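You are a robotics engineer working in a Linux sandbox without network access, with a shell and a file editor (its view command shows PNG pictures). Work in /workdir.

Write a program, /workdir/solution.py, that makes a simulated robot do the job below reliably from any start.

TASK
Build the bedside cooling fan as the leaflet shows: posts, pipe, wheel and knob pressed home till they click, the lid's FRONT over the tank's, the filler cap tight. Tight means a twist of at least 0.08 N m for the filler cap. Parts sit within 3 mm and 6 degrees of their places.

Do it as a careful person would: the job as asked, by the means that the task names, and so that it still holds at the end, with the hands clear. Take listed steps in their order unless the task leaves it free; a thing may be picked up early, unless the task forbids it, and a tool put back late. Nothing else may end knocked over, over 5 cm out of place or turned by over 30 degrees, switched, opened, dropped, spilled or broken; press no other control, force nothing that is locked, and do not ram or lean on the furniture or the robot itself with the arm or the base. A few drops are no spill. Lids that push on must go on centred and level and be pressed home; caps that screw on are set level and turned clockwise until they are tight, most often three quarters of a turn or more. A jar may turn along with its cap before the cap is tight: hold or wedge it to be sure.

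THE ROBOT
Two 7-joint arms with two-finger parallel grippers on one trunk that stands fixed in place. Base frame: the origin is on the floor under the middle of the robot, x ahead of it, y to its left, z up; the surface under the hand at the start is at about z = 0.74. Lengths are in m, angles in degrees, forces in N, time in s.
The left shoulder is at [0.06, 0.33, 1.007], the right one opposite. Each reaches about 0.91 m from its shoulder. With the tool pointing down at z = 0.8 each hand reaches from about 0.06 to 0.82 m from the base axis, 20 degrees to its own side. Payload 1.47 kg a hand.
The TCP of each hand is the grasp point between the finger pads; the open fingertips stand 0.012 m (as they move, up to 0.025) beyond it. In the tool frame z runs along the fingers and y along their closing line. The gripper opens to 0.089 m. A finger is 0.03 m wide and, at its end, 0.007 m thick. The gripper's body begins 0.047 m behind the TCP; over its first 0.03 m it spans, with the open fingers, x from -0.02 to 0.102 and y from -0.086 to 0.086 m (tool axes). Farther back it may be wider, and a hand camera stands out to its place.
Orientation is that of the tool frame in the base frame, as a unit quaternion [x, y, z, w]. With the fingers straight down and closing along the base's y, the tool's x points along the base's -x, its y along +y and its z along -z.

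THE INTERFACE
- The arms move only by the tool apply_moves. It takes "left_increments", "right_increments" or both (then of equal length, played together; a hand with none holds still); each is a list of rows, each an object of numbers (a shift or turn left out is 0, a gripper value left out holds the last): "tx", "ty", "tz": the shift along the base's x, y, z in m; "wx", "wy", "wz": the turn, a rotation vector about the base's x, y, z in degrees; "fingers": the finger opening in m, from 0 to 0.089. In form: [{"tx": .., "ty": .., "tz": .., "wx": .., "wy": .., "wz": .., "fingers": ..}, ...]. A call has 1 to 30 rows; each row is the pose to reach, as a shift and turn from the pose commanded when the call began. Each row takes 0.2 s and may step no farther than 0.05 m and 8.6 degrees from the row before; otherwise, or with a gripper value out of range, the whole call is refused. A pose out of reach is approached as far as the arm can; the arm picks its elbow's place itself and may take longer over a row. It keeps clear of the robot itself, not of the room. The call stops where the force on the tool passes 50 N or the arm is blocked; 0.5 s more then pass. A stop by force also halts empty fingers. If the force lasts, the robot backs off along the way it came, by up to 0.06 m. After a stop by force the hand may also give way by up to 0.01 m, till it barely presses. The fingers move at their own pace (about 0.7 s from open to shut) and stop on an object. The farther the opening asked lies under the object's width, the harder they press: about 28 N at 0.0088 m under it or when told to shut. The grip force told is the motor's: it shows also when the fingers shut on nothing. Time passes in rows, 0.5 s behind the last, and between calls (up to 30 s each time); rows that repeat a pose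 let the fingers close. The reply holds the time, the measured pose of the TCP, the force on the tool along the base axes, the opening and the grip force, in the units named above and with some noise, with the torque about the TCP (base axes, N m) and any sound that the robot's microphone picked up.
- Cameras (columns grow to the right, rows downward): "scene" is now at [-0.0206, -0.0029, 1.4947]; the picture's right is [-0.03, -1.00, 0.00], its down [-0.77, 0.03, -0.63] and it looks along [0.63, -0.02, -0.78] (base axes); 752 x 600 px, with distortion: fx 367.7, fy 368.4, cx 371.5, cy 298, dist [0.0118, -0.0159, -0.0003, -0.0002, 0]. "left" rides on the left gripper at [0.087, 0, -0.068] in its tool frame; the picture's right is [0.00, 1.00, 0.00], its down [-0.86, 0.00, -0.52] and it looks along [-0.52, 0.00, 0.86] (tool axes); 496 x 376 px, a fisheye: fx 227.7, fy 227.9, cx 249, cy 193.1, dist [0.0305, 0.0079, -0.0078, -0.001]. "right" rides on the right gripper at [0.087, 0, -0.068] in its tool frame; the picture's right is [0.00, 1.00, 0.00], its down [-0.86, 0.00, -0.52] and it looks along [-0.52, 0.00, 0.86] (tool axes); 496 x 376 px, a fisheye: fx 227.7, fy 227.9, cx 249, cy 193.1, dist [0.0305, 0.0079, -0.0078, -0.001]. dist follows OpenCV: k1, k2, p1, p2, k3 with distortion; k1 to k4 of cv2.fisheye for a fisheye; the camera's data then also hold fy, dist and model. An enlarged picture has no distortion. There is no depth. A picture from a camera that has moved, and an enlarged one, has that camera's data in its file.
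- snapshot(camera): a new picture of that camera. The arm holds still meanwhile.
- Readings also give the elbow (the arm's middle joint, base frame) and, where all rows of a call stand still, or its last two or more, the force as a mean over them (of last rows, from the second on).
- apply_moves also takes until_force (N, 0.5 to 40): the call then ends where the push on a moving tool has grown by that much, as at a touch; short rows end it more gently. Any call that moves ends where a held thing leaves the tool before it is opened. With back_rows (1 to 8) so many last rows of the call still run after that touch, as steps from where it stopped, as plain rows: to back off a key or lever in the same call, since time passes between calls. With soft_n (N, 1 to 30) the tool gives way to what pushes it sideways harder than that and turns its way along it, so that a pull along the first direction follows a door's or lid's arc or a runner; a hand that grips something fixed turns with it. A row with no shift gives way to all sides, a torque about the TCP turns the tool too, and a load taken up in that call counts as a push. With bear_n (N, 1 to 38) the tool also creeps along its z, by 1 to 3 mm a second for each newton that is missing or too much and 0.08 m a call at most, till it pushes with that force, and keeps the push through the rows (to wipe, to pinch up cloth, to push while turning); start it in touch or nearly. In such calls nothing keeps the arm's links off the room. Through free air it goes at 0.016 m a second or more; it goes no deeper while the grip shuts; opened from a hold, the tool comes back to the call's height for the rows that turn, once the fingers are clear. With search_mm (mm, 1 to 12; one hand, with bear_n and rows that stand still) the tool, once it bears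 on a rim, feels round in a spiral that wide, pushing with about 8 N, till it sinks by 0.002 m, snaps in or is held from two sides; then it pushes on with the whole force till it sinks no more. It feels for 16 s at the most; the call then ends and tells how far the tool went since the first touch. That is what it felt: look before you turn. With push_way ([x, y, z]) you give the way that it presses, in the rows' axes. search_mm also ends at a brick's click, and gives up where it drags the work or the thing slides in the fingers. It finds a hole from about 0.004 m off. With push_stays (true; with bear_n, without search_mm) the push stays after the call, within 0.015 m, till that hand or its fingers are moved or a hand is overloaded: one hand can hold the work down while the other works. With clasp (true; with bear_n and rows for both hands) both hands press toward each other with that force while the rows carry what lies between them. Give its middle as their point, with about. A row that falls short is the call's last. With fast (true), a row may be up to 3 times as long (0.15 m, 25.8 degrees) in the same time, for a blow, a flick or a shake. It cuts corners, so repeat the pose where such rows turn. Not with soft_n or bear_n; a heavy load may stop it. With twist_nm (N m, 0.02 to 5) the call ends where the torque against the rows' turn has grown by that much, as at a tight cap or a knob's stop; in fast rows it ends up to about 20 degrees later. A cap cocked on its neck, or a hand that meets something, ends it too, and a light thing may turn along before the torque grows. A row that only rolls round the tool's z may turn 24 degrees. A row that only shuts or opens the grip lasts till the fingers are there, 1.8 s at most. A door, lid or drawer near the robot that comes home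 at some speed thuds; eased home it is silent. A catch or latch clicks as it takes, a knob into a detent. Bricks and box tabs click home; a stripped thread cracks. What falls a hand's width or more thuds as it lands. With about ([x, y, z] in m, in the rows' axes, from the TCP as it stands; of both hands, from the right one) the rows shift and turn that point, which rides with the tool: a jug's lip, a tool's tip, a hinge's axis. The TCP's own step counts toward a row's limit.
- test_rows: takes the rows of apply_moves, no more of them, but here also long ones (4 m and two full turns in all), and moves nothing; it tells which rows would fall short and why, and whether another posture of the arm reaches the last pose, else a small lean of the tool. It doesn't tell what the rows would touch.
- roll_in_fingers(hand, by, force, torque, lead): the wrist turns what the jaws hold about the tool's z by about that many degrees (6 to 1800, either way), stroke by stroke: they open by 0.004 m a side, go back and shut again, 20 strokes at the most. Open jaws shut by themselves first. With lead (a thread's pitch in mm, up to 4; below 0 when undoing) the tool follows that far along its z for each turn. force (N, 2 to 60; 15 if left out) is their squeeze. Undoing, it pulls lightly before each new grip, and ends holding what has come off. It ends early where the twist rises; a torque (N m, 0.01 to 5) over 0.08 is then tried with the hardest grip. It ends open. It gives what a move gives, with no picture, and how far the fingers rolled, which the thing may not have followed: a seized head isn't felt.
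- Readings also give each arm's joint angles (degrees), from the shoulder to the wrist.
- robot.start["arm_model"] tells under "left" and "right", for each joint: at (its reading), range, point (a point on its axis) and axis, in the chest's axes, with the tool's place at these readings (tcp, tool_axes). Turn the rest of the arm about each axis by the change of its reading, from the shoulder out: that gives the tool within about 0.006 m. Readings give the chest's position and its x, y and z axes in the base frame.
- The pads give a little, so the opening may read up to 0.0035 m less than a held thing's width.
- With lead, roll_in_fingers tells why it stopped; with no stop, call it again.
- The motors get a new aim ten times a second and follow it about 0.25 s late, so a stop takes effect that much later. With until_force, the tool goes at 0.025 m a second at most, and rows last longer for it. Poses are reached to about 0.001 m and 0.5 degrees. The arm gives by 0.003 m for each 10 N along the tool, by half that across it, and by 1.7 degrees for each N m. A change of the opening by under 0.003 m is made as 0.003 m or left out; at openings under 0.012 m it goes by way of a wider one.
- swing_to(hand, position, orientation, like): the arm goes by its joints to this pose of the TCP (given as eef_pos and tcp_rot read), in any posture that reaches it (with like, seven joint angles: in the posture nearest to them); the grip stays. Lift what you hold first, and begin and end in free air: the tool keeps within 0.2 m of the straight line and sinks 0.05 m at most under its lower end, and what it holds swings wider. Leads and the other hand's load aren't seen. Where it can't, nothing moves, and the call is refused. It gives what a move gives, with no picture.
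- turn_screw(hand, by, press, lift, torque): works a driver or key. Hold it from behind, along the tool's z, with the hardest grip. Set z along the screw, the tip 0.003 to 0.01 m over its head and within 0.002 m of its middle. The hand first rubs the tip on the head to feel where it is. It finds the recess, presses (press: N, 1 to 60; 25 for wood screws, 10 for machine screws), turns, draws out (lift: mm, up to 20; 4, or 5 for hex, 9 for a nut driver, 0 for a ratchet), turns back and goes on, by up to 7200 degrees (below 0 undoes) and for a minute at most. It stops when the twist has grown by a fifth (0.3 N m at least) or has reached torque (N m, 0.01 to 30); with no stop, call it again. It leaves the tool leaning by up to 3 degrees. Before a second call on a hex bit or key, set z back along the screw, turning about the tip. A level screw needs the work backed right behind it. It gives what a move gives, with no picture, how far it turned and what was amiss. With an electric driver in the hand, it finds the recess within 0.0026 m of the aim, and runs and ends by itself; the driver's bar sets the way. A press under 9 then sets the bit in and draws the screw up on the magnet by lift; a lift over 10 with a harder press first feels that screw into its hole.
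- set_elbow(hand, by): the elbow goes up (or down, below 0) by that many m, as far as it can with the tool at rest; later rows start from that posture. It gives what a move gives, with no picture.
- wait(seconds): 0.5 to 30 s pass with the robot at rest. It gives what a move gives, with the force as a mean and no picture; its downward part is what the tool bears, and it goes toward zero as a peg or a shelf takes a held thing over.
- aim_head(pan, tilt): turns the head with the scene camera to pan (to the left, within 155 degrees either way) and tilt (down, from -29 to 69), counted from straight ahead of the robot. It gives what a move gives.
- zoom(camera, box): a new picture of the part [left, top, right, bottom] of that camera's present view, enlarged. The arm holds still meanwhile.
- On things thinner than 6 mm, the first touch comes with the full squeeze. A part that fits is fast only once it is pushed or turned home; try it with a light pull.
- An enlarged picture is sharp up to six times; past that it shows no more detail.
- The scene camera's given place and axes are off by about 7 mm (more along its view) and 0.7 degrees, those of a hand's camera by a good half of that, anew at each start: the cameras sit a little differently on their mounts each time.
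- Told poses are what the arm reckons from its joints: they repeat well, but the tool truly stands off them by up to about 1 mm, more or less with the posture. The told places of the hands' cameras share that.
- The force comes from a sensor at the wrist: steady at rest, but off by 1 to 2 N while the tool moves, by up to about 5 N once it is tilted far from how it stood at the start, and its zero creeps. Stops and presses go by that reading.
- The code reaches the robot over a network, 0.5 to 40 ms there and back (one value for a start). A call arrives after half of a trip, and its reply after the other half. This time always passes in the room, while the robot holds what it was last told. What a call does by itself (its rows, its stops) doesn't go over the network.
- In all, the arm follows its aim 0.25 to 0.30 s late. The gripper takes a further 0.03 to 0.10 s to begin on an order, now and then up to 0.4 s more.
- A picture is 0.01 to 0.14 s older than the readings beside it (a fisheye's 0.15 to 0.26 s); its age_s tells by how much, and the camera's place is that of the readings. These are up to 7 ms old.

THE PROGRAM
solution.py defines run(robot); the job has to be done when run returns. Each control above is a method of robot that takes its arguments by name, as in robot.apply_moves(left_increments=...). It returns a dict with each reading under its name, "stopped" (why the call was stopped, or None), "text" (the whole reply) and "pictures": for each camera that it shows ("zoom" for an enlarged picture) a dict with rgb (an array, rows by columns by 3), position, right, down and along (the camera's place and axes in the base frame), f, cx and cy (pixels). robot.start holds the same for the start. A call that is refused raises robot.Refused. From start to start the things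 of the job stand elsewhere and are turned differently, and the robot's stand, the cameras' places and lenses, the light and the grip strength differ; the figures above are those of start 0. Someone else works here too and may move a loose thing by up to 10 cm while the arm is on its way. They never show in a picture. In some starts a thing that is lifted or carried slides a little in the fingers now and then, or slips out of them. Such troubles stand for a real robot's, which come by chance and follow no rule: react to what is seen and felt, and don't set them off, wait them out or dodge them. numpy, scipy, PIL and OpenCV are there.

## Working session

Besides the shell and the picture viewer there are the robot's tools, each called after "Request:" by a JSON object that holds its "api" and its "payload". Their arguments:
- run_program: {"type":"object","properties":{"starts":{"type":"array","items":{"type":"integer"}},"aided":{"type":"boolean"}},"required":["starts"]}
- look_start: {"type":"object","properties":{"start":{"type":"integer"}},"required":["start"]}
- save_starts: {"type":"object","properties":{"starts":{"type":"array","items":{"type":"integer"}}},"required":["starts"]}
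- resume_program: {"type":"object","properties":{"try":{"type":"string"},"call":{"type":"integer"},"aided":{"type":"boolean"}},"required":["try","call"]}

Start 0 reads:
clock: 0.0
left_eef_pos: [0.4289, 0.1733, 1.0242]
left_tcp_rot: [0.0, 1.0, 0.0, 0.0]
left_contact_force: [0.0, 0.0, 0.0]
left_wrist_torque: [0.0, 0.0, 0.0]
left_width: 0.0888
left_grasp_force: 0.0
left_joint angles: [39.2, -15.5, -14.4, 123.0, -4.0, 72.0, -153.5]
left_elbow: [0.046, 0.3588, 1.3031]
right_eef_pos: [0.4172, -0.1989, 1.0775]
right_tcp_rot: [0.0, 1.0, 0.0, -0.001]
right_contact_force: [0.0, 0.0, 0.0]
right_wrist_torque: [0.0, 0.0, 0.0]
right_width: 0.0888
right_grasp_force: 0.0
right_joint angles: [80.7, -30.7, -46.0, 116.9, -21.6, 85.9, -139.3]
right_elbow: [0.0779, -0.453, 1.2779]
chest position: [-0.0001, -0.0, 1.007]
chest axes: [[1.0, 0.0004, 0.0], [-0.0004, 1.0, 0.0], [0.0, 0.0, 1.0]]
head pan, tilt: [-2.0, 50.8]
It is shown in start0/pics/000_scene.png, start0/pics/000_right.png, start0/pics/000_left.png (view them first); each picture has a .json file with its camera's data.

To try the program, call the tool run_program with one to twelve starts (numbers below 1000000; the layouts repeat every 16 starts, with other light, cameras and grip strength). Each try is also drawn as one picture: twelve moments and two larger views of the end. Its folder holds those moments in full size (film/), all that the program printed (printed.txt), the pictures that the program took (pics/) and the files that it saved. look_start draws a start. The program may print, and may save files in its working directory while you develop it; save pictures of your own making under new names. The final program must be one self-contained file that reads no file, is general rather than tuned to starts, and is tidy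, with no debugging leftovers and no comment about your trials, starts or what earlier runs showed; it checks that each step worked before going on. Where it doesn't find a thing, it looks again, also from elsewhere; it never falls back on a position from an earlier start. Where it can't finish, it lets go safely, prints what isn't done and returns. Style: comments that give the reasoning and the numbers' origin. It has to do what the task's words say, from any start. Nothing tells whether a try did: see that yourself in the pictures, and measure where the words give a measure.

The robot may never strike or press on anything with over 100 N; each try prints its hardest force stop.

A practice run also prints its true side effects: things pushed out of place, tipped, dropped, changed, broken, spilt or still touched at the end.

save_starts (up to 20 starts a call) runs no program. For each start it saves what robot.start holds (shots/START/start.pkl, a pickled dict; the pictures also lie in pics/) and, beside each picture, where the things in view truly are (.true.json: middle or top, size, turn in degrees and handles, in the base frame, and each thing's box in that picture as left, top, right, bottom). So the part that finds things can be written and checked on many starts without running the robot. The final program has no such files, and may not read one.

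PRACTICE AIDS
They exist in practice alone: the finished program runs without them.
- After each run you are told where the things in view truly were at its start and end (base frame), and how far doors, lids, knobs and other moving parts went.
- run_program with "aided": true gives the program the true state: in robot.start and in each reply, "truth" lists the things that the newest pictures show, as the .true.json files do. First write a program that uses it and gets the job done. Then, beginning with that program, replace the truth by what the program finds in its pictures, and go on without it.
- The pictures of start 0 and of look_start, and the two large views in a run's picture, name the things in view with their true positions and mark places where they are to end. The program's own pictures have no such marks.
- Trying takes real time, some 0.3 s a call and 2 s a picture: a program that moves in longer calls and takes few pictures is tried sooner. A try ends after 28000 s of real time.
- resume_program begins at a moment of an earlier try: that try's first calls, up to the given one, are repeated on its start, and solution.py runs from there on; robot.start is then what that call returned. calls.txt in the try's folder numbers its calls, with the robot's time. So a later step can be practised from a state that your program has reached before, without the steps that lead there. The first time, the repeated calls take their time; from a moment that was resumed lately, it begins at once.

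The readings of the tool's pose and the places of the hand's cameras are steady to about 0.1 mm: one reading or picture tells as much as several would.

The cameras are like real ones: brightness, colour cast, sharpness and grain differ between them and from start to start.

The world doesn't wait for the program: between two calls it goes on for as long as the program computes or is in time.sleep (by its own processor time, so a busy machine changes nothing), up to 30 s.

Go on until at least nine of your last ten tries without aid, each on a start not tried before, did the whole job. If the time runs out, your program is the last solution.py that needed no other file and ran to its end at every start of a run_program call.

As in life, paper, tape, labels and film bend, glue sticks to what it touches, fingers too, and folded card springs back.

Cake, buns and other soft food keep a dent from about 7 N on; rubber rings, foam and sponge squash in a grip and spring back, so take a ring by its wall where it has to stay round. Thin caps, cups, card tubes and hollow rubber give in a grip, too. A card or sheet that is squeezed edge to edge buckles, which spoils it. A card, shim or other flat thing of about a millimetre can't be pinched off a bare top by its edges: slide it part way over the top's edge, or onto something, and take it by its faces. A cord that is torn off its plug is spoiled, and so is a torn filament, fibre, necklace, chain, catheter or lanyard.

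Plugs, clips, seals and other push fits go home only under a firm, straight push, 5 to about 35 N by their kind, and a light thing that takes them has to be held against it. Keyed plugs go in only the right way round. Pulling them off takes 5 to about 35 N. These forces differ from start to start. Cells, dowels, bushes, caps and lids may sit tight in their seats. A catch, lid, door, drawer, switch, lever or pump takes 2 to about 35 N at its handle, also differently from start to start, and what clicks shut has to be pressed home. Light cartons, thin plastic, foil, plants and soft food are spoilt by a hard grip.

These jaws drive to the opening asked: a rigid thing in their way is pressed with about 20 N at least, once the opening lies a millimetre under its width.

```bash
cd /workdir; ls -laR . | head -60; cat start0/pics/*.json; nproc; free -g; python3 -c "import cv2, numpy, scipy; print(cv2.__version__, numpy.__version__, scipy.__version__)"
```

```text
.:
total 16
drwxr-xr-x  4 agent agent 4096 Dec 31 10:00 .
drwxr-xr-x 22 root  root  4096 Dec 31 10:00 ..
drwxr-xr-x  2 agent agent 4096 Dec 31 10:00 pics
drwxr-xr-x  3 agent agent 4096 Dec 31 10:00 start0

./pics:
total 8
drwxr-xr-x 2 agent agent 4096 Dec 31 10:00 .
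drwxr-xr-x 4 agent agent 4096 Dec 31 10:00 ..

./start0:
total 12
drwxr-xr-x 3 agent agent 4096 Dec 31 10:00 .
drwxr-xr-x 4 agent agent 4096 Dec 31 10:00 ..
drwxr-xr-x 2 agent agent 4096 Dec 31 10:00 pics

./start0/pics:
total 1160
drwxr-xr-x 2 agent agent   4096 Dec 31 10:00 .
drwxr-xr-x 3 agent agent   4096 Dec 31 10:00 ..
-rw-r--r-- 1 agent agent    272 Jan  1  1970 000_left.json
-rw-r--r-- 1 agent agent 250325 Jan  1  1970 000_left.png
-rw-r--r-- 1 agent agent    272 Jan  1  1970 000_right.json
-rw-r--r-- 1 agent agent 299159 Jan  1  1970 000_right.png
-rw-r--r-- 1 agent agent    281 Jan  1  1970 000_scene.json
-rw-r--r-- 1 agent agent 608954 Jan  1  1970 000_scene.png
{"position": [0.3429, 0.1728, 1.0907], "right": [-0.0006, 1.0, -0.0002], "down": [0.8557, 0.0007, 0.5176], "along": [0.5176, 0.0002, -0.8557], "f": 227.7, "cx": 249.0, "cy": 193.1, "fy": 227.9, "dist": [0.0305, 0.0079, -0.0078, -0.001], "model": "fisheye", "age_s": 0.246}{"position": [0.3304, -0.1989, 1.1459], "right": [0.0002, 1.0, -0.0001], "down": [0.8566, -0.0002, 0.516], "along": [0.516, -0.0002, -0.8566], "f": 227.7, "cx": 249.0, "cy": 193.1, "fy": 227.9, "dist": [0.0305, 0.0079, -0.0078, -0.001], "model": "fisheye", "age_s": 0.209}{"position": [-0.0206, -0.0029, 1.4947], "right": [-0.0343, -0.9994, 0.0], "down": [-0.7748, 0.0266, -0.6317], "along": [0.6313, -0.0217, -0.7752], "f": 367.7, "cx": 371.5, "cy": 298.0, "fy": 368.4, "dist": [0.0118, -0.0159, -0.0003, -0.0002, 0], "model": "radial", "age_s": 0.103}2
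               total        used        free      shared  buff/cache   available
Mem:               3           0           3           0           0           3
Swap:              0           0           0
4.12.0 2.3.5 1.16.1
```

View /workdir/start0/pics/000_scene.png

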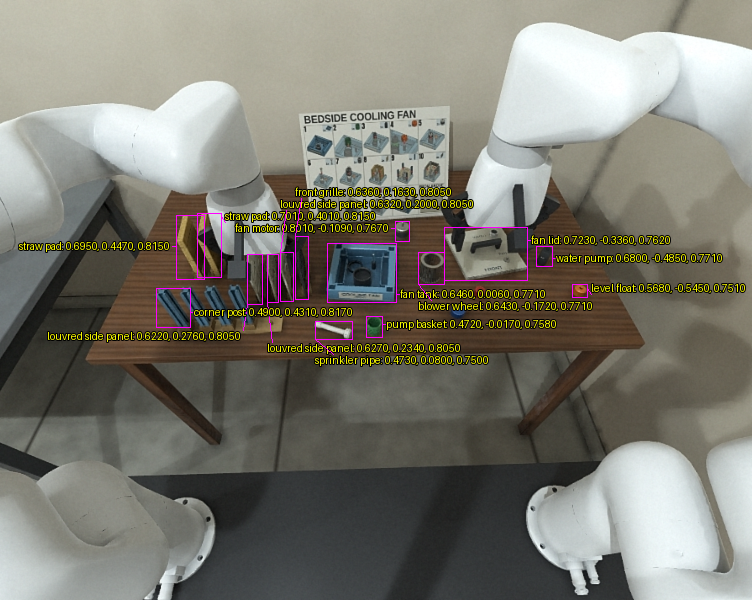

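View /workdir/start0/pics/000_right.png

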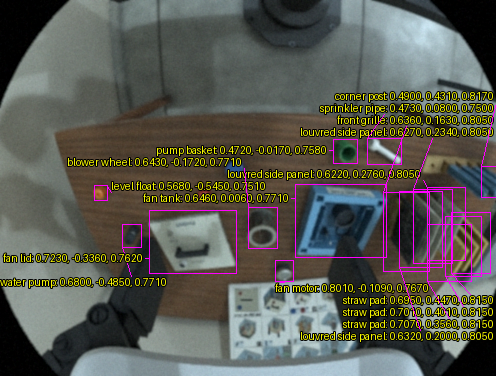

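View /workdir/start0/pics/000_left.png

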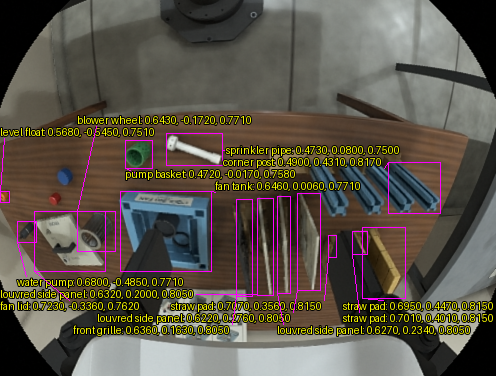

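Request:
{"api": "save_starts", "payload": {"starts": [0,1,2,3,4,5,6,7,8,9,10,11,12,13,14,15]}}

```text
shots/0: start.pkl, pics/000_scene.true.json, pics/000_right.true.json, pics/000_left.true.json
shots/1: start.pkl, pics/000_scene.true.json, pics/000_right.true.json, pics/000_left.true.json
shots/2: start.pkl, pics/000_scene.true.json, pics/000_right.true.json, pics/000_left.true.json
shots/3: start.pkl, pics/000_scene.true.json, pics/000_right.true.json, pics/000_left.true.json
shots/4: start.pkl, pics/000_scene.true.json, pics/000_right.true.json, pics/000_left.true.json
shots/5: start.pkl, pics/000_scene.true.json, pics/000_right.true.json, pics/000_left.true.json
shots/6: start.pkl, pics/000_scene.true.json, pics/000_right.true.json, pics/000_left.true.json
shots/7: start.pkl, pics/000_scene.true.json, pics/000_right.true.json, pics/000_left.true.json
shots/8: start.pkl, pics/000_scene.true.json, pics/000_right.true.json, pics/000_left.true.json
shots/9: start.pkl, pics/000_scene.true.json, pics/000_right.true.json, pics/000_left.true.json
shots/10: start.pkl, pics/000_scene.true.json, pics/000_right.true.json, pics/000_left.true.json
shots/11: start.pkl, pics/000_scene.true.json, pics/000_right.true.json, pics/000_left.true.json
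shots/12: start.pkl, pics/000_scene.true.json, pics/000_right.true.json, pics/000_left.true.json
shots/13: start.pkl, pics/000_scene.true.json, pics/000_right.true.json, pics/000_left.true.json
shots/14: start.pkl, pics/000_scene.true.json, pics/000_right.true.json, pics/000_left.true.json
shots/15: start.pkl, pics/000_scene.true.json, pics/000_right.true.json, pics/000_left.true.json
```

```bash
cd /workdir; cat > solution.py <<'EOF'
import pickle
def run(robot):
    s = robot.start
    print(s.keys())
    print(s['text'])
    print(s['arm_model'])
    for t in s.get('truth', []): print(t)
    r = robot.zoom(camera='scene', box=[290,95,460,225])
    print(r['text'])
    print({k:(v if k!='rgb' else v.shape) for k,v in r['pictures']['zoom'].items()})
    for b in ([295,115,380,180],[375,110,460,175],[300,150,385,215],[375,150,460,215]):
        r = robot.zoom(camera='scene', box=b)
EOF
```

```text
(no output)
```

Request:
{"api": "run_program", "payload": {"starts": [0], "aided": true}}

```text
start 0: the program ran to its end; ended at 0 s after 5 calls; force stops 0; side effects: none; picture: runs/002_start0/film.png
truly, at the start (base frame, m): fan tank middle [0.646, 0.006, 0.771], turned -95.0 degrees; pump basket middle [0.472, -0.017, 0.758], turned -48.0 degrees; water pump middle [0.68, -0.485, 0.771], turned -41.0 degrees; level float middle [0.568, -0.545, 0.751], turned -110.0 degrees; fan motor middle [0.801, -0.109, 0.767], turned 15.0 degrees; straw pad middle [0.695, 0.447, 0.815], turned 8.0 degrees; straw pad middle [0.701, 0.401, 0.815], turned 8.0 degrees; straw pad middle [0.707, 0.356, 0.815], turned 8.0 degrees; louvred side panel middle [0.622, 0.276, 0.805], turned 8.0 degrees; louvred side panel middle [0.627, 0.234, 0.805], turned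 8.0 degrees; louvred side panel middle [0.632, 0.2, 0.805], turned 8.0 degrees; front grille middle [0.636, 0.163, 0.805], turned 8.0 degrees; fan lid middle [0.723, -0.336, 0.762], turned -79.0 degrees; sprinkler pipe middle [0.473, 0.08, 0.75], turned 66.0 degrees; blower wheel middle [0.643, -0.172, 0.771], turned 57.0 degrees; corner post middle [0.49, 0.431, 0.817], turned -88.0 degrees
truly, at the end (base frame, m): fan tank middle [0.646, 0.006, 0.771], turned -95.0 degrees; pump basket middle [0.472, -0.017, 0.758], turned -48.0 degrees; water pump middle [0.68, -0.485, 0.771], turned -41.0 degrees; level float middle [0.568, -0.545, 0.751], turned -110.0 degrees; fan motor middle [0.801, -0.109, 0.767], turned 15.0 degrees; straw pad middle [0.695, 0.447, 0.815], turned 8.0 degrees; straw pad middle [0.701, 0.401, 0.815], turned 8.0 degrees; straw pad middle [0.707, 0.356, 0.815], turned 8.0 degrees; louvred side panel middle [0.622, 0.276, 0.805], turned 8.0 degrees; louvred side panel middle [0.627, 0.234, 0.805], turned 8.0 degrees; louvred side panel middle [0.632, 0.2, 0.805], turned 8.0 degrees; front grille middle [0.636, 0.163, 0.805], turned 8.0 degrees; fan lid middle [0.723, -0.336, 0.762], turned -79.0 degrees; sprinkler pipe middle [0.473, 0.08, 0.75], turned 66.0 degrees; blower wheel middle [0.643, -0.172, 0.771], turned 57.0 degrees; corner post middle [0.49, 0.431, 0.817], turned -88.0 degrees
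0.062], 'yaw': -95.0, 'tilt': 0, 'foot_top_z': [0.74, 0.802]}
{'name': 'pump basket', 'centre': [0.472, -0.017, 0.758], 'size': [0.034, 0.034, 0.036], 'yaw': -48.0, 'tilt': 0, 'foot_top_z': [0.74, 0.776]}
{'name': 'water pump', 'centre': [0.68, -0.485, 0.771], 'size': [0.027, 0.027, 0.062], 'yaw': -41.0, 'tilt': 0, 'foot_top_z': [0.74, 0.802]}
{'name': 'level float', 'centre': [0.568, -0.545, 0.751], 'size': [0.028, 0.027, 0.022], 'yaw': -110.0, 'tilt': 0, 'foot_top_z': [0.74, 0.762]}
{'name': 'fan motor', 'centre': [0.801, -0.109, 0.767], 'size': [0.04, 0.04, 0.053], 'yaw': 15.0, 'tilt': 0, 'foot_top_z': [0.74, 0.793]}
{'name': 'straw pad', 'centre': [0.695, 0.447, 0.815], 'size': [0.096, 0.015, 0.138], 'yaw': 8.0, 'tilt': 0, 'foot_top_z': [0.746, 0.884]}
{'name': 'straw pad', 'centre': [0.701, 0.401, 0.815], 'size': [0.096, 0.015, 0.138], 'yaw': 8.0, 'tilt': 0, 'foot_top_z': [0.746, 0.884]}
{'name': 'straw pad', 'centre': [0.707, 0.356, 0.815], 'size': [0.096, 0.015, 0.138], 'yaw': 8.0, 'tilt': 0, 'foot_top_z': [0.746, 0.884]}
{'name': 'louvred side panel', 'centre': [0.622, 0.276, 0.805], 'size': [0.132, 0.004, 0.119], 'yaw': 8.0, 'tilt': 2, 'foot_top_z': [0.746, 0.865]}
{'name': 'louvred side panel', 'centre': [0.627, 0.234, 0.805], 'size': [0.132, 0.004, 0.119], 'yaw': 8.0, 'tilt': 2, 'foot_top_z': [0.746, 0.865]}
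{'name': 'louvred side panel', 'centre': [0.632, 0.2, 0.805], 'size': [0.132, 0.004, 0.119], 'yaw': 8.0, 'tilt': 2, 'foot_top_z': [0.746, 0.865]}
{'name': 'front grille', 'centre': [0.636, 0.163, 0.805], 'size': [0.132, 0.004, 0.119], 'yaw': 8.0, 'tilt': 2, 'foot_top_z': [0.746, 0.865]}
{'name': 'fan lid', 'centre': [0.723, -0.336, 0.762], 'size': [0.172, 0.172, 0.044], 'yaw': -79.0, 'tilt': 0, 'foot_top_z': [0.74, 0.784]}
{'name': 'sprinkler pipe', 'centre': [0.473, 0.08, 0.75], 'size': [0.024, 0.024, 0.091], 'yaw': 66.0, 'tilt': 87, 'foot_top_z': [0.736, 0.765]}
{'name': 'blower wheel', 'centre': [0.643, -0.172, 0.771], 'size': [0.058, 0.058, 0.063], 'yaw': 57.0, 'tilt': 0, 'foot_top_z': [0.74, 0.803]}
{'name': 'corner post', 'centre': [0.49, 0.431, 0.817], 'size': [0.02, 0.02, 0.138], 'yaw': -88.0, 'tilt': 0, 'foot_top_z': [0.748, 0.886]}
4.43 times; it has an f, cx and cy of its own
{'position': array([-0.0206, -0.0029,  1.4947]), 'right': array([-0.0345, -0.9994,  0.    ]), 'down': array([-0.7748,  0.0267, -0.6317]), 'along': array([ 0.6313, -0.0218, -0.7752]), 'f': 1628.5, 'cx': 360.5, 'cy': 908.1, 'age_s': 0.09, 'rgb': (599, 752, 3)}
```

```bash
cd /workdir; ls -R runs | head -50; cat runs/002_start0/printed.txt | cut -c1-2500; cat runs/002_start0/calls.txt; cat shots/0/pics/000_scene.true.json
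```

```text
runs:
002_start0

runs/002_start0:
calls.txt
film
film.png
pics
printed.txt
solution.py

runs/002_start0/film:
00_0s.png
01_0s.png
02_0s.png
03_0s.png
04_0s.png
05_0s.png
06_0s.png
07_0s.png
08_0s.png
09_0s.png
10_0s.png
11_0s.png

runs/002_start0/pics:
000_left.json
000_left.png
000_right.json
000_right.png
000_scene.json
000_scene.png
001_zoom.json
001_zoom.png
002_zoom.json
002_zoom.png
003_zoom.json
003_zoom.png
004_zoom.json
004_zoom.png
005_zoom.json
005_zoom.png
dict_keys(['stopped', 'text', 'clock', 'left_eef_pos', 'left_tcp_rot', 'left_contact_force', 'left_wrist_torque', 'left_width', 'left_grasp_force', 'left_joint angles', 'left_elbow', 'right_eef_pos', 'right_tcp_rot', 'right_contact_force', 'right_wrist_torque', 'right_width', 'right_grasp_force', 'right_joint angles', 'right_elbow', 'chest position', 'chest axes', 'head pan, tilt', 'truth', 'pictures', 'arm_model'])
clock: 0.0
left_eef_pos: [0.4289, 0.1733, 1.0242]
left_tcp_rot: [0.0, 1.0, 0.0, 0.0]
left_contact_force: [0.0, 0.0, 0.0]
left_wrist_torque: [0.0, 0.0, 0.0]
left_width: 0.0888
left_grasp_force: 0.0
left_joint angles: [39.2, -15.5, -14.4, 123.0, -4.0, 72.0, -153.5]
left_elbow: [0.046, 0.3588, 1.3031]
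right_eef_pos: [0.4172, -0.1989, 1.0775]
right_tcp_rot: [0.0, 1.0, 0.0, -0.001]
right_contact_force: [0.0, 0.0, 0.0]
right_wrist_torque: [0.0, 0.0, 0.0]
right_width: 0.0888
right_grasp_force: 0.0
right_joint angles: [80.7, -30.7, -46.0, 116.9, -21.6, 85.9, -139.3]
right_elbow: [0.0779, -0.453, 1.2779]
chest position: [-0.0001, -0.0, 1.007]
chest axes: [[1.0, 0.0004, 0.0], [-0.0004, 1.0, 0.0], [0.0, 0.0, 1.0]]
head pan, tilt: [-2.0, 50.8]
{'left': {'at': [39.23, -15.45, -14.42, 122.99, -3.99, 72.04, -153.46], 'range': [[-175.0, 175.0], [-116.0, 118.0], [-175.0, 175.0], [-3.0, 181.0], [-175.0, 175.0], [-95.0, 178.0], [-175.0, 175.0]], 'point': [[0.06, 0.33, 0.0], [0.06, 0.33, 0.0], [-0.0005, 0.3794, 0.2824], [0.0458, 0.3585, 0.296], [0.361, 0.2071, 0.2639], [0.361, 0.2071, 0.2639], [0.429, 0.1731, 0.1669]], 'axis': [[0.0, 0.0, -1.0], [0.6324, 0.7746, 0.0], [0.2064, -0.1685, -0.9639], [0.4265, 0.902, -0.0664], [-0.851, 0.4251, 0.3084], [0.4468, 0.8946, -0.0001], [0.0001, 0.0001, 1.0]], 'slides': [False, False, False, False, False, False, False], 'tcp': [0.4289, 0.1731, 0.0171], 'tool_axes': [[-1.0, 0.0001, 0.0001], [0.0001, 1.0, -0.0001], [-0.0001, -0.0001, -1.0]]}, 'right': {'at': [80.73, -30.72, -46.03, 116.89, -21.57, 85.9, -139.29], 'range': [[-175.0, 175.0], [-116.0, 118.0], [-175.0, 175.0], [-3.0, 181.0], [-175.0, 175.0], [-95.0, 178.0], [-175.0, 175.0]], 'point': [[0.06, -0.33, 0.0], [0.06, -0.33, 0.0], [0.0359, -0.4777, 0.2519], [0.0782, -0.4529, 0.2705], [0.3599, -0.2485, 0.3175], [0.3599, -0.2485, 0.3175], [0.4174, -0.1989, 0.2204]], 'axis': [[0.0, 0.0, 1.0], [-0.9869, 0.161, 0.0], [-0.0823, -0.5042, 0.8597], [-0.5856, 0.7224, 0.3676], [0.7564, 0.6501, -0.0726], [-0.6517, 0.7585, 0.001], [-0.0015, 0.0, -1.0]], 'slides': [False, False, False, False, False, False, False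], 'tcp': [0.4171, -0.1989, 0.0706], 'tool_axes': [[-1.0, 0.0007, 0.0015], [0.0007, 1.0, 0.0], [-0.0015, 0.0, -1.0]]}}
{'name': 'fan tank', 'centre': [0.646, 0.006, 0.771], 'size': [0.168, 0.168, 0.062], 'yaw': -95.0, 'tilt': 0, 'foot_top_z': [0.74, 0.802]}
{'name': 'pump basket', 'centre': [0.472, -0.017, 0.758], 'size': [0.034, 0.034, 0.036], 'yaw': -48.0, 'tilt': 0, 'foot_top_z': [0.74, 0.776]}
{'name': 'water pump', 'centre': [0.68, -0.485, 0.771], 'size': [0.027, 0.027, 0.062], 'yaw': -41.0, 'tilt': 0, 'foot_top_z': [0.74, 0.802]}
{'name': 'level float', 'centre': [0.568, -0.545, 0.751], 'size': [0.028, 0.027, 0.022], 'yaw': -110.0, 'tilt': 0, 'foot_top_z': [0.74, 0.762]}
{'name': 'fan motor', 'centre': [0.801, -0.109, 0.767], 'size': [0.04, 0.04, 0.053], 'yaw': 15.0, 'tilt': 0, 'foot_top_z': [0.74, 0.793]}
{'name': 'straw pad', 'centre': [0.695, 0.447, 0.815], 'size': [0.096, 0.015, 0.138], 'yaw': 8.0, 'tilt': 0, 'foot_top_z': [0.746, 0.884]}
{'name': 'straw pad', 'centre': [0.701, 0.401, 0.815], 'size': [0.096, 0.015, 0.138], 'yaw': 8.0, 'tilt': 0, 'foot_top_z': [0.746, 0.884]}
{'name': 'straw pad', 'centre': [0.707, 0.356, 0.815], 'size': [0.096, 0.015, 0.138], 'yaw': 8.0, 'tilt': 0, 'foot_top_z': [0.746, 0.884]}
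{'name': 'louvred side panel', 'centre': [0.622, 0.276, 0.805], 'size': [0.132, 0.004, 0.119], 'yaw': 8.0, 'tilt': 2, 'foot_top_z': [0.746, 0.865]}
{'name': 'louvred side panel', 'centre': [0.627, 0.234, 0.805], 'size': [0.132, 0.004, 0.119], 'yaw': 8.0, 'tilt': 2, 'foot_top_z': [0.746, 0.865]}
{'name': 'louvred side panel', 'centre': [0.632, 0.2, 0.805], 'size': [0.132, 0.004, 0.119], 'yaw': 8.0, 'tilt': 2, 'foot_top_z': [0.746, 0.865]}
{'name': 'front grille', 'centre': [0.636, 0.163, 0.805], 'size': [0.132, 0.004, 0.119], 'yaw': 8.0, 'tilt': 2, 'foot_top_z': [0.746, 0.865]}
{'name': 'fan lid', 'centre': [0.723, -0.336, 0.762], 'size': [0.172, 0.172, 0.044], 'yaw': -79.0, 'tilt': 0, 'foot_top_z': [0.74, 0.784]}
{'name': 'sprinkler pipe', 'centre': [0.473, 0.08, 0.75], 'size': [0.024, 0.024, 0.091], 'yaw': 66.0, 'tilt': 87, 'foot_top_z': [0.736, 0.765]}
{'name': 'blower wheel', 'centre': [0.643, -0.172, 0.771], 'size': [0.058, 0.058, 0.063], 'yaw': 57.0, 'tilt': 0, 'foot_top_z': [0.74, 0.803]}
{'name': 'corner post', 'centre': [0.49, 0.431, 0.817], 'size': [0.02, 0.02, 0.138], 'yaw': -88.0, 'tilt': 0, 'foot_top_z': [0.748, 0.886]}
4.43 times; it has an f, cx and cy of its own
{'position': array([-0.0206, -0.0029,  1.4947]), 'right': array([-0.0345, -0.9994,  0.    ]), 'down': array([-0.7748,  0.0267, -0.6317]), 'along': array([ 0.6313, -0.0218, -0.7752]), 'f': 1628.5, 'cx': 360.5, 'cy': 908.1, 'age_s': 0.09, 'rgb': (599, 752, 3)}
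1 0.0 s zoom
2 0.0 s zoom
3 0.1 s zoom
4 0.1 s zoom
5 0.1 s zoom
{"time_s": 0.0, "things": [{"name": "fan tank", "centre": [0.646, 0.006, 0.771], "size": [0.168, 0.168, 0.062], "yaw": -95.0, "tilt": 0, "foot_top_z": [0.74, 0.802], "box": [327, 243, 396, 302]}, {"name": "pump basket", "centre": [0.472, -0.017, 0.758], "size": [0.034, 0.034, 0.036], "yaw": -48.0, "tilt": 0, "foot_top_z": [0.74, 0.776], "box": [366, 316, 382, 337]}, {"name": "water pump", "centre": [0.68, -0.485, 0.771], "size": [0.027, 0.027, 0.062], "yaw": -41.0, "tilt": 0, "foot_top_z": [0.74, 0.802], "box": [536, 246, 552, 266]}, {"name": "level float", "centre": [0.568, -0.545, 0.751], "size": [0.028, 0.027, 0.022], "yaw": -110.0, "tilt": 0, "foot_top_z": [0.74, 0.762], "box": [572, 284, 587, 297]}, {"name": "fan motor", "centre": [0.801, -0.109, 0.767], "size": [0.04, 0.04, 0.053], "yaw": 15.0, "tilt": 0, "foot_top_z": [0.74, 0.793], "box": [395, 221, 409, 241]}, {"name": "straw pad", "centre": [0.695, 0.447, 0.815], "size": [0.096, 0.015, 0.138], "yaw": 8.0, "tilt": 0, "foot_top_z": [0.746, 0.884], "box": [176, 215, 204, 279]}, {"name": "straw pad", "centre": [0.701, 0.401, 0.815], "size": [0.096, 0.015, 0.138], "yaw": 8.0, "tilt": 0, "foot_top_z": [0.746, 0.884], "box": [197, 213, 221, 277]}, {"name": "straw pad", "centre": [0.707, 0.356, 0.815], "size": [0.096, 0.015, 0.138], "yaw": 8.0, "tilt": 0, "foot_top_z": [0.746, 0.884]}, {"name": "louvred side panel", "centre": [0.622, 0.276, 0.805], "size": [0.132, 0.004, 0.119], "yaw": 8.0, "tilt": 2, "foot_top_z": [0.746, 0.865], "box": [247, 254, 262, 304]}, {"name": "louvred side panel", "centre": [0.627, 0.234, 0.805], "size": [0.132, 0.004, 0.119], "yaw": 8.0, "tilt": 2, "foot_top_z": [0.746, 0.865], "box": [267, 254, 278, 302]}, {"name": "louvred side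 panel", "centre": [0.632, 0.2, 0.805], "size": [0.132, 0.004, 0.119], "yaw": 8.0, "tilt": 2, "foot_top_z": [0.746, 0.865], "box": [280, 252, 293, 301]}, {"name": "front grille", "centre": [0.636, 0.163, 0.805], "size": [0.132, 0.004, 0.119], "yaw": 8.0, "tilt": 2, "foot_top_z": [0.746, 0.865], "box": [295, 236, 308, 299]}, {"name": "fan lid", "centre": [0.723, -0.336, 0.762], "size": [0.172, 0.172, 0.044], "yaw": -79.0, "tilt": 0, "foot_top_z": [0.74, 0.784], "box": [444, 227, 527, 280]}, {"name": "sprinkler pipe", "centre": [0.473, 0.08, 0.75], "size": [0.024, 0.024, 0.091], "yaw": 66.0, "tilt": 87, "foot_top_z": [0.736, 0.765], "box": [315, 321, 352, 339]}, {"name": "blower wheel", "centre": [0.643, -0.172, 0.771], "size": [0.058, 0.058, 0.063], "yaw": 57.0, "tilt": 0, "foot_top_z": [0.74, 0.803], "box": [418, 252, 444, 284]}, {"name": "corner post", "centre": [0.49, 0.431, 0.817], "size": [0.02, 0.02, 0.138], "yaw": -88.0, "tilt": 0, "foot_top_z": [0.748, 0.886], "box": [156, 288, 190, 327]}]}
```

View /workdir/runs/002_start0/film.png

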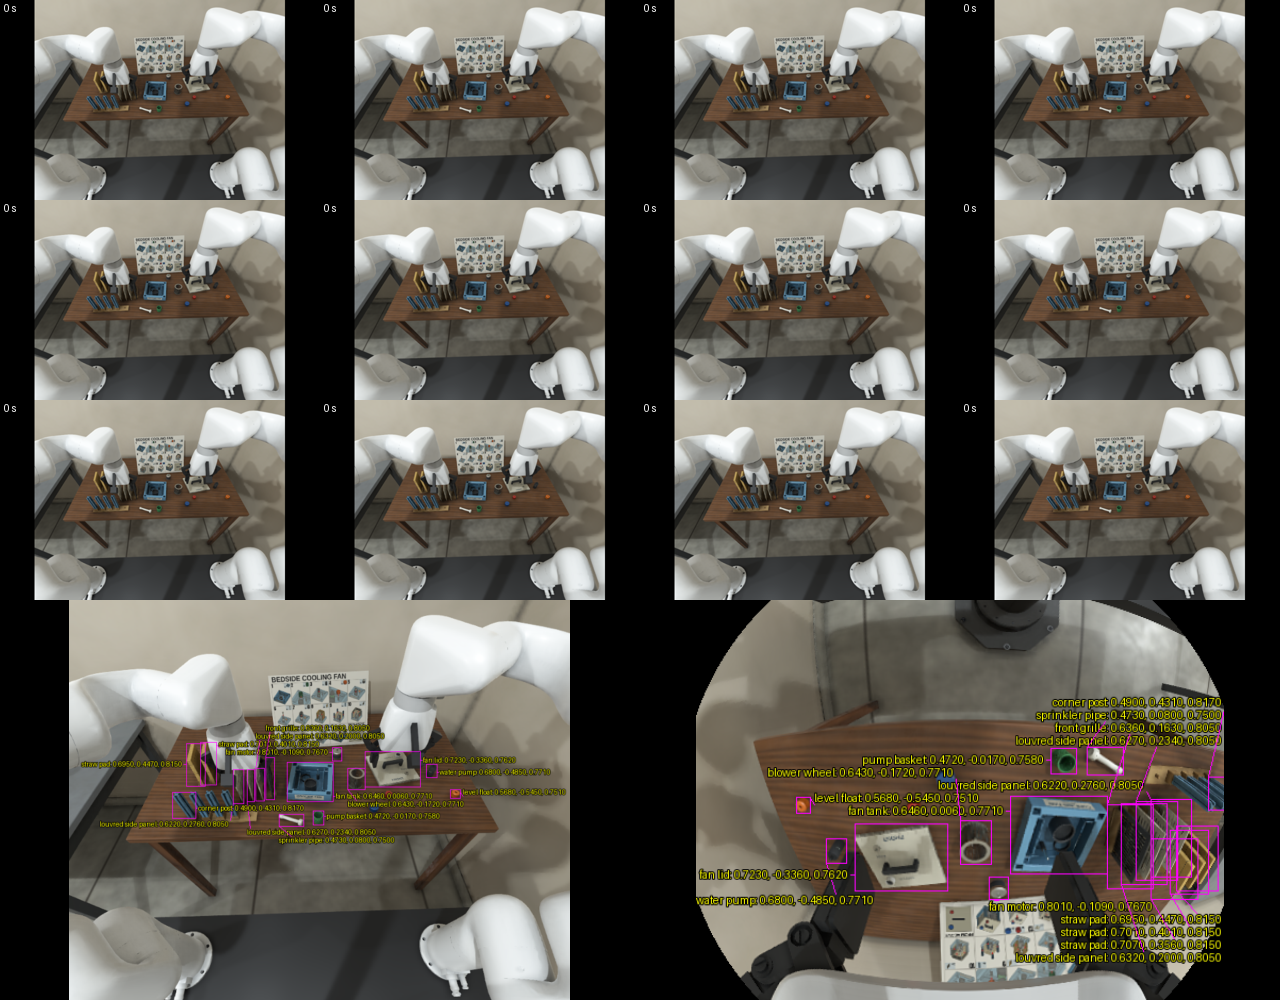

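View /workdir/runs/002_start0/pics/001_zoom.png

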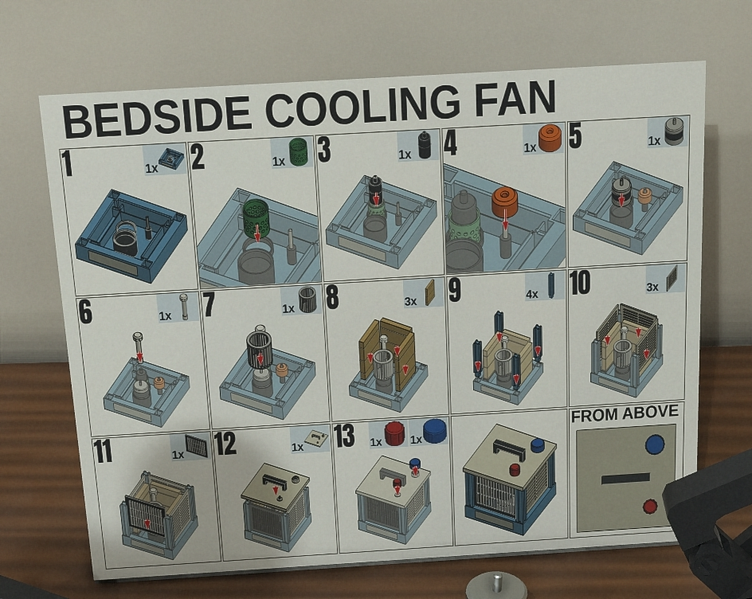

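```bash
cd /workdir; ls; cat solution.py
```

```text
pics
runs
shots
solution.py
start0
import pickle
def run(robot):
    s = robot.start
    print(s.keys())
    print(s['text'])
    print(s['arm_model'])
    for t in s.get('truth', []): print(t)
    r = robot.zoom(camera='scene', box=[290,95,460,225])
    print(r['text'])
    print({k:(v if k!='rgb' else v.shape) for k,v in r['pictures']['zoom'].items()})
    for b in ([295,115,380,180],[375,110,460,175],[300,150,385,215],[375,150,460,215]):
        r = robot.zoom(camera='scene', box=b)
```

```bash
cd /workdir; mkdir -p tools tmp; cat > tools/lay.py <<'EOF'
import pickle, json, numpy as np, cv2
ims=[]
for s in range(16):
    d=pickle.load(open(f'shots/{s}/start.pkl','rb'))
    ims.append(d['pictures']['scene']['rgb'][80:420,60:700,::-1])
    th={}
    for c in ('scene','left','right'):
        for t in json.load(open(f'shots/{s}/pics/000_{c}.true.json'))['things']:
            th[(t['name'],tuple(t['centre']))]=t
    print(s, d['chest position'], d['head pan, tilt'], d['left_eef_pos'], d['right_eef_pos'])
    print('   ', '; '.join(f"{t['name'].split()[-1]} {t['centre'][0]:.2f},{t['centre'][1]:.2f} y{t['yaw']:.0f}"+(f" t{t['tilt']}" if t['tilt'] else '') for t in th.values()), [t['foot_top_z'] for t in th.values()][0])
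for k in range(2):
    cv2.imwrite(f'tmp/lay{k}.png', np.vstack([np.hstack(ims[8*k+2*i:8*k+2*i+2]) for i in range(4)]))
EOF
python3 tools/lay.py
```

```text
0 [-0.0001, -0.0, 1.007] [-2.0, 50.8] [0.4289, 0.1733, 1.0242] [0.4172, -0.1989, 1.0775]
    tank 0.65,0.01 y-95; basket 0.47,-0.02 y-48; pump 0.68,-0.48 y-41; float 0.57,-0.55 y-110; motor 0.80,-0.11 y15; pad 0.69,0.45 y8; pad 0.70,0.40 y8; pad 0.71,0.36 y8; panel 0.62,0.28 y8 t2; panel 0.63,0.23 y8 t2; panel 0.63,0.20 y8 t2; grille 0.64,0.16 y8 t2; lid 0.72,-0.34 y-79; pipe 0.47,0.08 y66 t87; wheel 0.64,-0.17 y57; post 0.49,0.43 y-88 [0.74, 0.802]
1 [-0.0001, -0.0001, 1.0072] [7.1, 51.6] [0.411, 0.2132, 1.0985] [0.4234, -0.1866, 1.0718]
    tank 0.65,0.08 y-100; basket 0.42,0.13 y-170; pump 0.51,0.06 y-163; float 0.46,-0.01 y-164; motor 0.49,-0.27 y73; pad 0.62,0.54 y-27; pad 0.60,0.50 y-27; pad 0.58,0.46 y-27; panel 0.57,0.38 y2 t2; panel 0.57,0.34 y2 t2; panel 0.57,0.30 y2 t2; grille 0.58,0.27 y2 t2; lid 0.65,-0.25 y-78; pipe 0.50,0.17 y-64 t87; wheel 0.66,-0.08 y17; post 0.46,0.48 y-99 [0.74, 0.802]
2 [0.0001, 0.0001, 1.0069] [8.5, 49.0] [0.3368, 0.6193, 1.0143] [0.4485, -0.1144, 1.026]
    tank 0.70,0.10 y-83; basket 0.50,-0.08 y56; pump 0.56,0.05 y14; float 0.53,0.15 y14; motor 0.57,-0.06 y169; pad 0.73,0.50 y-29; pad 0.71,0.46 y-29; pad 0.69,0.42 y-29; panel 0.68,0.34 y-2 t2; panel 0.68,0.30 y-2 t2; panel 0.68,0.26 y-2 t2; grille 0.68,0.23 y-2 t2; lid 0.63,-0.27 y-88; pipe 0.52,0.24 y-76; wheel 0.72,-0.09 y56; post 0.47,0.44 y-76 [0.74, 0.802]
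3 [0.0001, 0.0001, 1.0068] [6.3, 50.6] [0.4281, 0.1762, 1.058] [0.4216, -0.1916, 1.0787]
    tank 0.57,0.12 y179; basket 0.52,0.27 y5; pump 0.44,-0.09 y-125; float 0.51,-0.07 y-123; motor 0.50,-0.38 y-117; pad 0.59,0.54 y-13; pad 0.58,0.50 y-13; pad 0.56,0.45 y-13; panel 0.71,0.36 y-8 t2; panel 0.70,0.32 y-8 t2; panel 0.70,0.28 y-8 t2; grille 0.69,0.25 y-8 t2; lid 0.65,-0.24 y-94; pipe 0.46,0.25 y55 t91; wheel 0.71,-0.02 y-50; post 0.45,0.48 y-90 [0.74, 0.802]
4 [0.0, -0.0, 1.007] [0.2, 49.7] [0.3715, 0.1232, 1.0949] [0.4293, -0.1722, 1.0458]
    tank 0.69,0.06 y-110; basket 0.44,0.10 y-65; pump 0.51,-0.42 y-81; float 0.49,-0.12 y86; motor 0.58,-0.10 y7; pad 0.75,0.47 y16; pad 0.76,0.43 y16; pad 0.78,0.39 y16; panel 0.70,0.32 y-3 t2; panel 0.70,0.28 y-3 t2; panel 0.70,0.24 y-3 t2; grille 0.70,0.20 y-3 t2; lid 0.71,-0.24 y-86; pipe 0.52,0.09 y-56 t87; wheel 0.71,-0.10 y-92; post 0.54,0.43 y-107 [0.74, 0.802]
5 [-0.0, 0.0001, 1.007] [-1.5, 51.0] [0.4855, 0.1008, 1.0478] [0.5221, -0.3819, 0.9927]
    tank 0.57,-0.07 y-90; basket 0.44,0.00 y4; pump 0.47,-0.23 y106; float 0.42,-0.12 y17; motor 0.76,-0.14 y8; pad 0.56,0.39 y10; pad 0.56,0.34 y10; pad 0.57,0.29 y10; panel 0.63,0.20 y-29 t2; panel 0.61,0.16 y-29 t2; panel 0.59,0.13 y-29 t2; grille 0.57,0.10 y-29 t2; lid 0.64,-0.38 y-115; pipe 0.43,0.08 y-93 t87; wheel 0.69,-0.21 y-75; post 0.44,0.37 y-84 [0.74, 0.802]
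6 [0.0, -0.0001, 1.0071] [-2.6, 50.7] [0.4369, 0.1527, 1.043] [0.5019, -0.355, 1.0184]
    tank 0.64,-0.00 y-99; basket 0.47,-0.03 y142; pump 0.45,-0.11 y101; float 0.43,-0.37 y-159; motor 0.51,-0.51 y-133; pad 0.66,0.46 y6; pad 0.67,0.41 y6; pad 0.67,0.36 y6; panel 0.66,0.27 y-10 t2; panel 0.65,0.23 y-10 t2; panel 0.65,0.20 y-10 t2; grille 0.64,0.16 y-10 t2; lid 0.65,-0.34 y-94; pipe 0.47,0.09 y80 t87; wheel 0.54,-0.17 y-106; post 0.50,0.41 y-86 [0.74, 0.802]
7 [-0.0002, -0.0, 1.0071] [-0.8, 50.9] [0.4267, 0.1788, 1.0389] [0.4246, -0.1838, 1.0272]
    tank 0.64,-0.01 y-81; basket 0.50,0.02 y166; pump 0.47,-0.09 y-151; float 0.54,-0.52 y33; motor 0.58,-0.16 y-66; pad 0.60,0.47 y-14; pad 0.59,0.42 y-14; pad 0.58,0.38 y-14; panel 0.66,0.28 y-3 t2; panel 0.66,0.24 y-3 t2; panel 0.66,0.21 y-3 t2; grille 0.66,0.17 y-3 t2; lid 0.72,-0.34 y-93; pipe 0.45,0.17 y-43 t90; wheel 0.67,-0.17 y-148; post 0.44,0.38 y-91 [0.74, 0.802]
8 [0.0001, 0.0, 1.007] [-0.6, 49.4] [0.4281, 0.176, 1.0057] [0.3958, -0.2386, 1.0804]
    tank 0.70,-0.01 y-97; basket 0.54,-0.18 y5; pump 0.61,-0.45 y-93; float 0.47,-0.51 y-120; motor 0.53,-0.11 y-169; pad 0.66,0.43 y17; pad 0.68,0.39 y17; pad 0.69,0.34 y17; panel 0.66,0.26 y9 t2; panel 0.66,0.22 y9 t2; panel 0.67,0.19 y9 t2; grille 0.67,0.15 y9 t2; lid 0.63,-0.32 y-85; pipe 0.54,0.09 y-52 t87; wheel 0.71,-0.15 y-85; post 0.53,0.39 y-101 [0.74, 0.802]
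9 [-0.0001, 0.0002, 1.007] [4.3, 43.7] [0.4444, 0.1293, 1.0425] [0.4028, -0.2275, 1.0294]
    tank 0.65,0.01 y-82; basket 0.42,-0.11 y128; pump 0.48,-0.09 y170; float 0.42,-0.22 y151; motor 0.42,-0.01 y0; pad 0.72,0.45 y-31; pad 0.70,0.41 y-31; pad 0.68,0.37 y-31; panel 0.67,0.26 y-5 t2; panel 0.67,0.21 y-5 t2; panel 0.67,0.18 y-5 t2; grille 0.66,0.14 y-5 t2; lid 0.61,-0.35 y-88; pipe 0.43,0.07 y146 t87; wheel 0.57,-0.14 y160; post 0.52,0.39 y-94 [0.74, 0.802]
10 [-0.0001, -0.0001, 1.0071] [-3.2, 50.7] [0.4949, 0.2014, 0.9908] [0.4259, -0.1796, 1.0501]
    tank 0.59,0.02 y-87; basket 0.51,0.15 y43; pump 0.41,0.00 y-175; float 0.42,-0.50 y-52; motor 0.43,-0.07 y53; pad 0.68,0.45 y-12; pad 0.67,0.41 y-12; pad 0.66,0.36 y-12; panel 0.71,0.28 y-2 t2; panel 0.71,0.23 y-2 t2; panel 0.71,0.20 y-2 t2; grille 0.71,0.16 y-2 t2; lid 0.59,-0.34 y-86; pipe 0.44,0.07 y-118 t87; wheel 0.75,-0.14 y87; post 0.44,0.42 y-78 [0.74, 0.802]
11 [-0.0, -0.0, 1.0071] [8.0, 52.4] [0.4503, 0.2303, 1.0139] [0.3829, -0.0799, 1.0693]
    tank 0.62,0.13 y-89; basket 0.41,-0.14 y-87; pump 0.45,0.04 y102; float 0.42,-0.40 y-85; motor 0.49,-0.04 y-61; pad 0.61,0.52 y3; pad 0.61,0.48 y3; pad 0.62,0.43 y3; panel 0.62,0.37 y2 t2; panel 0.62,0.33 y2 t2; panel 0.62,0.30 y2 t2; grille 0.62,0.26 y2 t2; lid 0.63,-0.24 y-94; pipe 0.45,0.12 y156 t87; wheel 0.63,-0.07 y59; post 0.42,0.51 y-67 [0.74, 0.802]
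12 [0.0002, -0.0, 1.007] [3.9, 50.6] [0.4281, 0.3188, 1.0662] [0.4577, -0.068, 1.0355]
    tank 0.59,0.10 y-104; basket 0.45,-0.08 y-180; pump 0.51,-0.16 y30; float 0.53,-0.46 y109; motor 0.41,0.23 y40; pad 0.63,0.53 y6; pad 0.64,0.48 y6; pad 0.64,0.44 y6; panel 0.67,0.36 y8 t2; panel 0.68,0.32 y8 t2; panel 0.68,0.28 y8 t2; grille 0.69,0.25 y8 t2; lid 0.64,-0.25 y-92; pipe 0.52,0.26 y-90; wheel 0.65,-0.08 y-90; post 0.52,0.46 y-90 [0.74, 0.802]
13 [-0.0001, -0.0, 1.0068] [-4.4, 51.0] [0.4772, 0.6338, 1.0017] [0.5244, -0.3296, 0.9914]
    tank 0.65,-0.04 y-80; basket 0.44,-0.24 y-12; pump 0.51,-0.23 y140; float 0.74,-0.18 y-159; motor 0.43,-0.09 y155; pad 0.68,0.38 y4; pad 0.68,0.33 y4; pad 0.69,0.28 y4; panel 0.62,0.22 y6 t2; panel 0.62,0.18 y6 t2; panel 0.62,0.15 y6 t2; grille 0.63,0.11 y6 t2; lid 0.68,-0.40 y-84; pipe 0.48,0.09 y-83; wheel 0.58,-0.23 y-95; post 0.45,0.29 y-83 [0.74, 0.802]
14 [0.0001, -0.0, 1.007] [0.7, 47.1] [0.373, 0.1195, 1.0748] [0.4155, -0.2042, 1.0222]
    tank 0.71,-0.00 y-89; basket 0.56,-0.07 y148; pump 0.59,-0.39 y9; float 0.57,0.08 y90; motor 0.85,-0.01 y-84; pad 0.72,0.43 y-17; pad 0.71,0.39 y-17; pad 0.70,0.34 y-17; panel 0.69,0.26 y6 t2; panel 0.70,0.21 y6 t2; panel 0.70,0.18 y6 t2; grille 0.71,0.14 y6 t2; lid 0.73,-0.35 y105; pipe 0.54,0.15 y177 t87; wheel 0.77,-0.15 y-62; post 0.55,0.42 y-90 [0.74, 0.802]
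15 [0.0001, -0.0001, 1.0069] [5.3, 49.8] [0.4123, 0.2103, 1.0968] [0.4488, -0.1123, 1.0122]
    tank 0.63,0.12 y-100; basket 0.43,0.25 y106; pump 0.44,0.04 y-47; float 0.45,-0.08 y-160; motor 0.44,0.14 y-128; pad 0.61,0.53 y13; pad 0.62,0.49 y13; pad 0.63,0.44 y13; panel 0.68,0.37 y6 t2; panel 0.69,0.33 y6 t2; panel 0.69,0.29 y6 t2; grille 0.69,0.26 y6 t2; lid 0.61,-0.27 y-85; pipe 0.50,0.27 y-92; wheel 0.58,-0.11 y-51; post 0.51,0.47 y-92 [0.74, 0.802]
```

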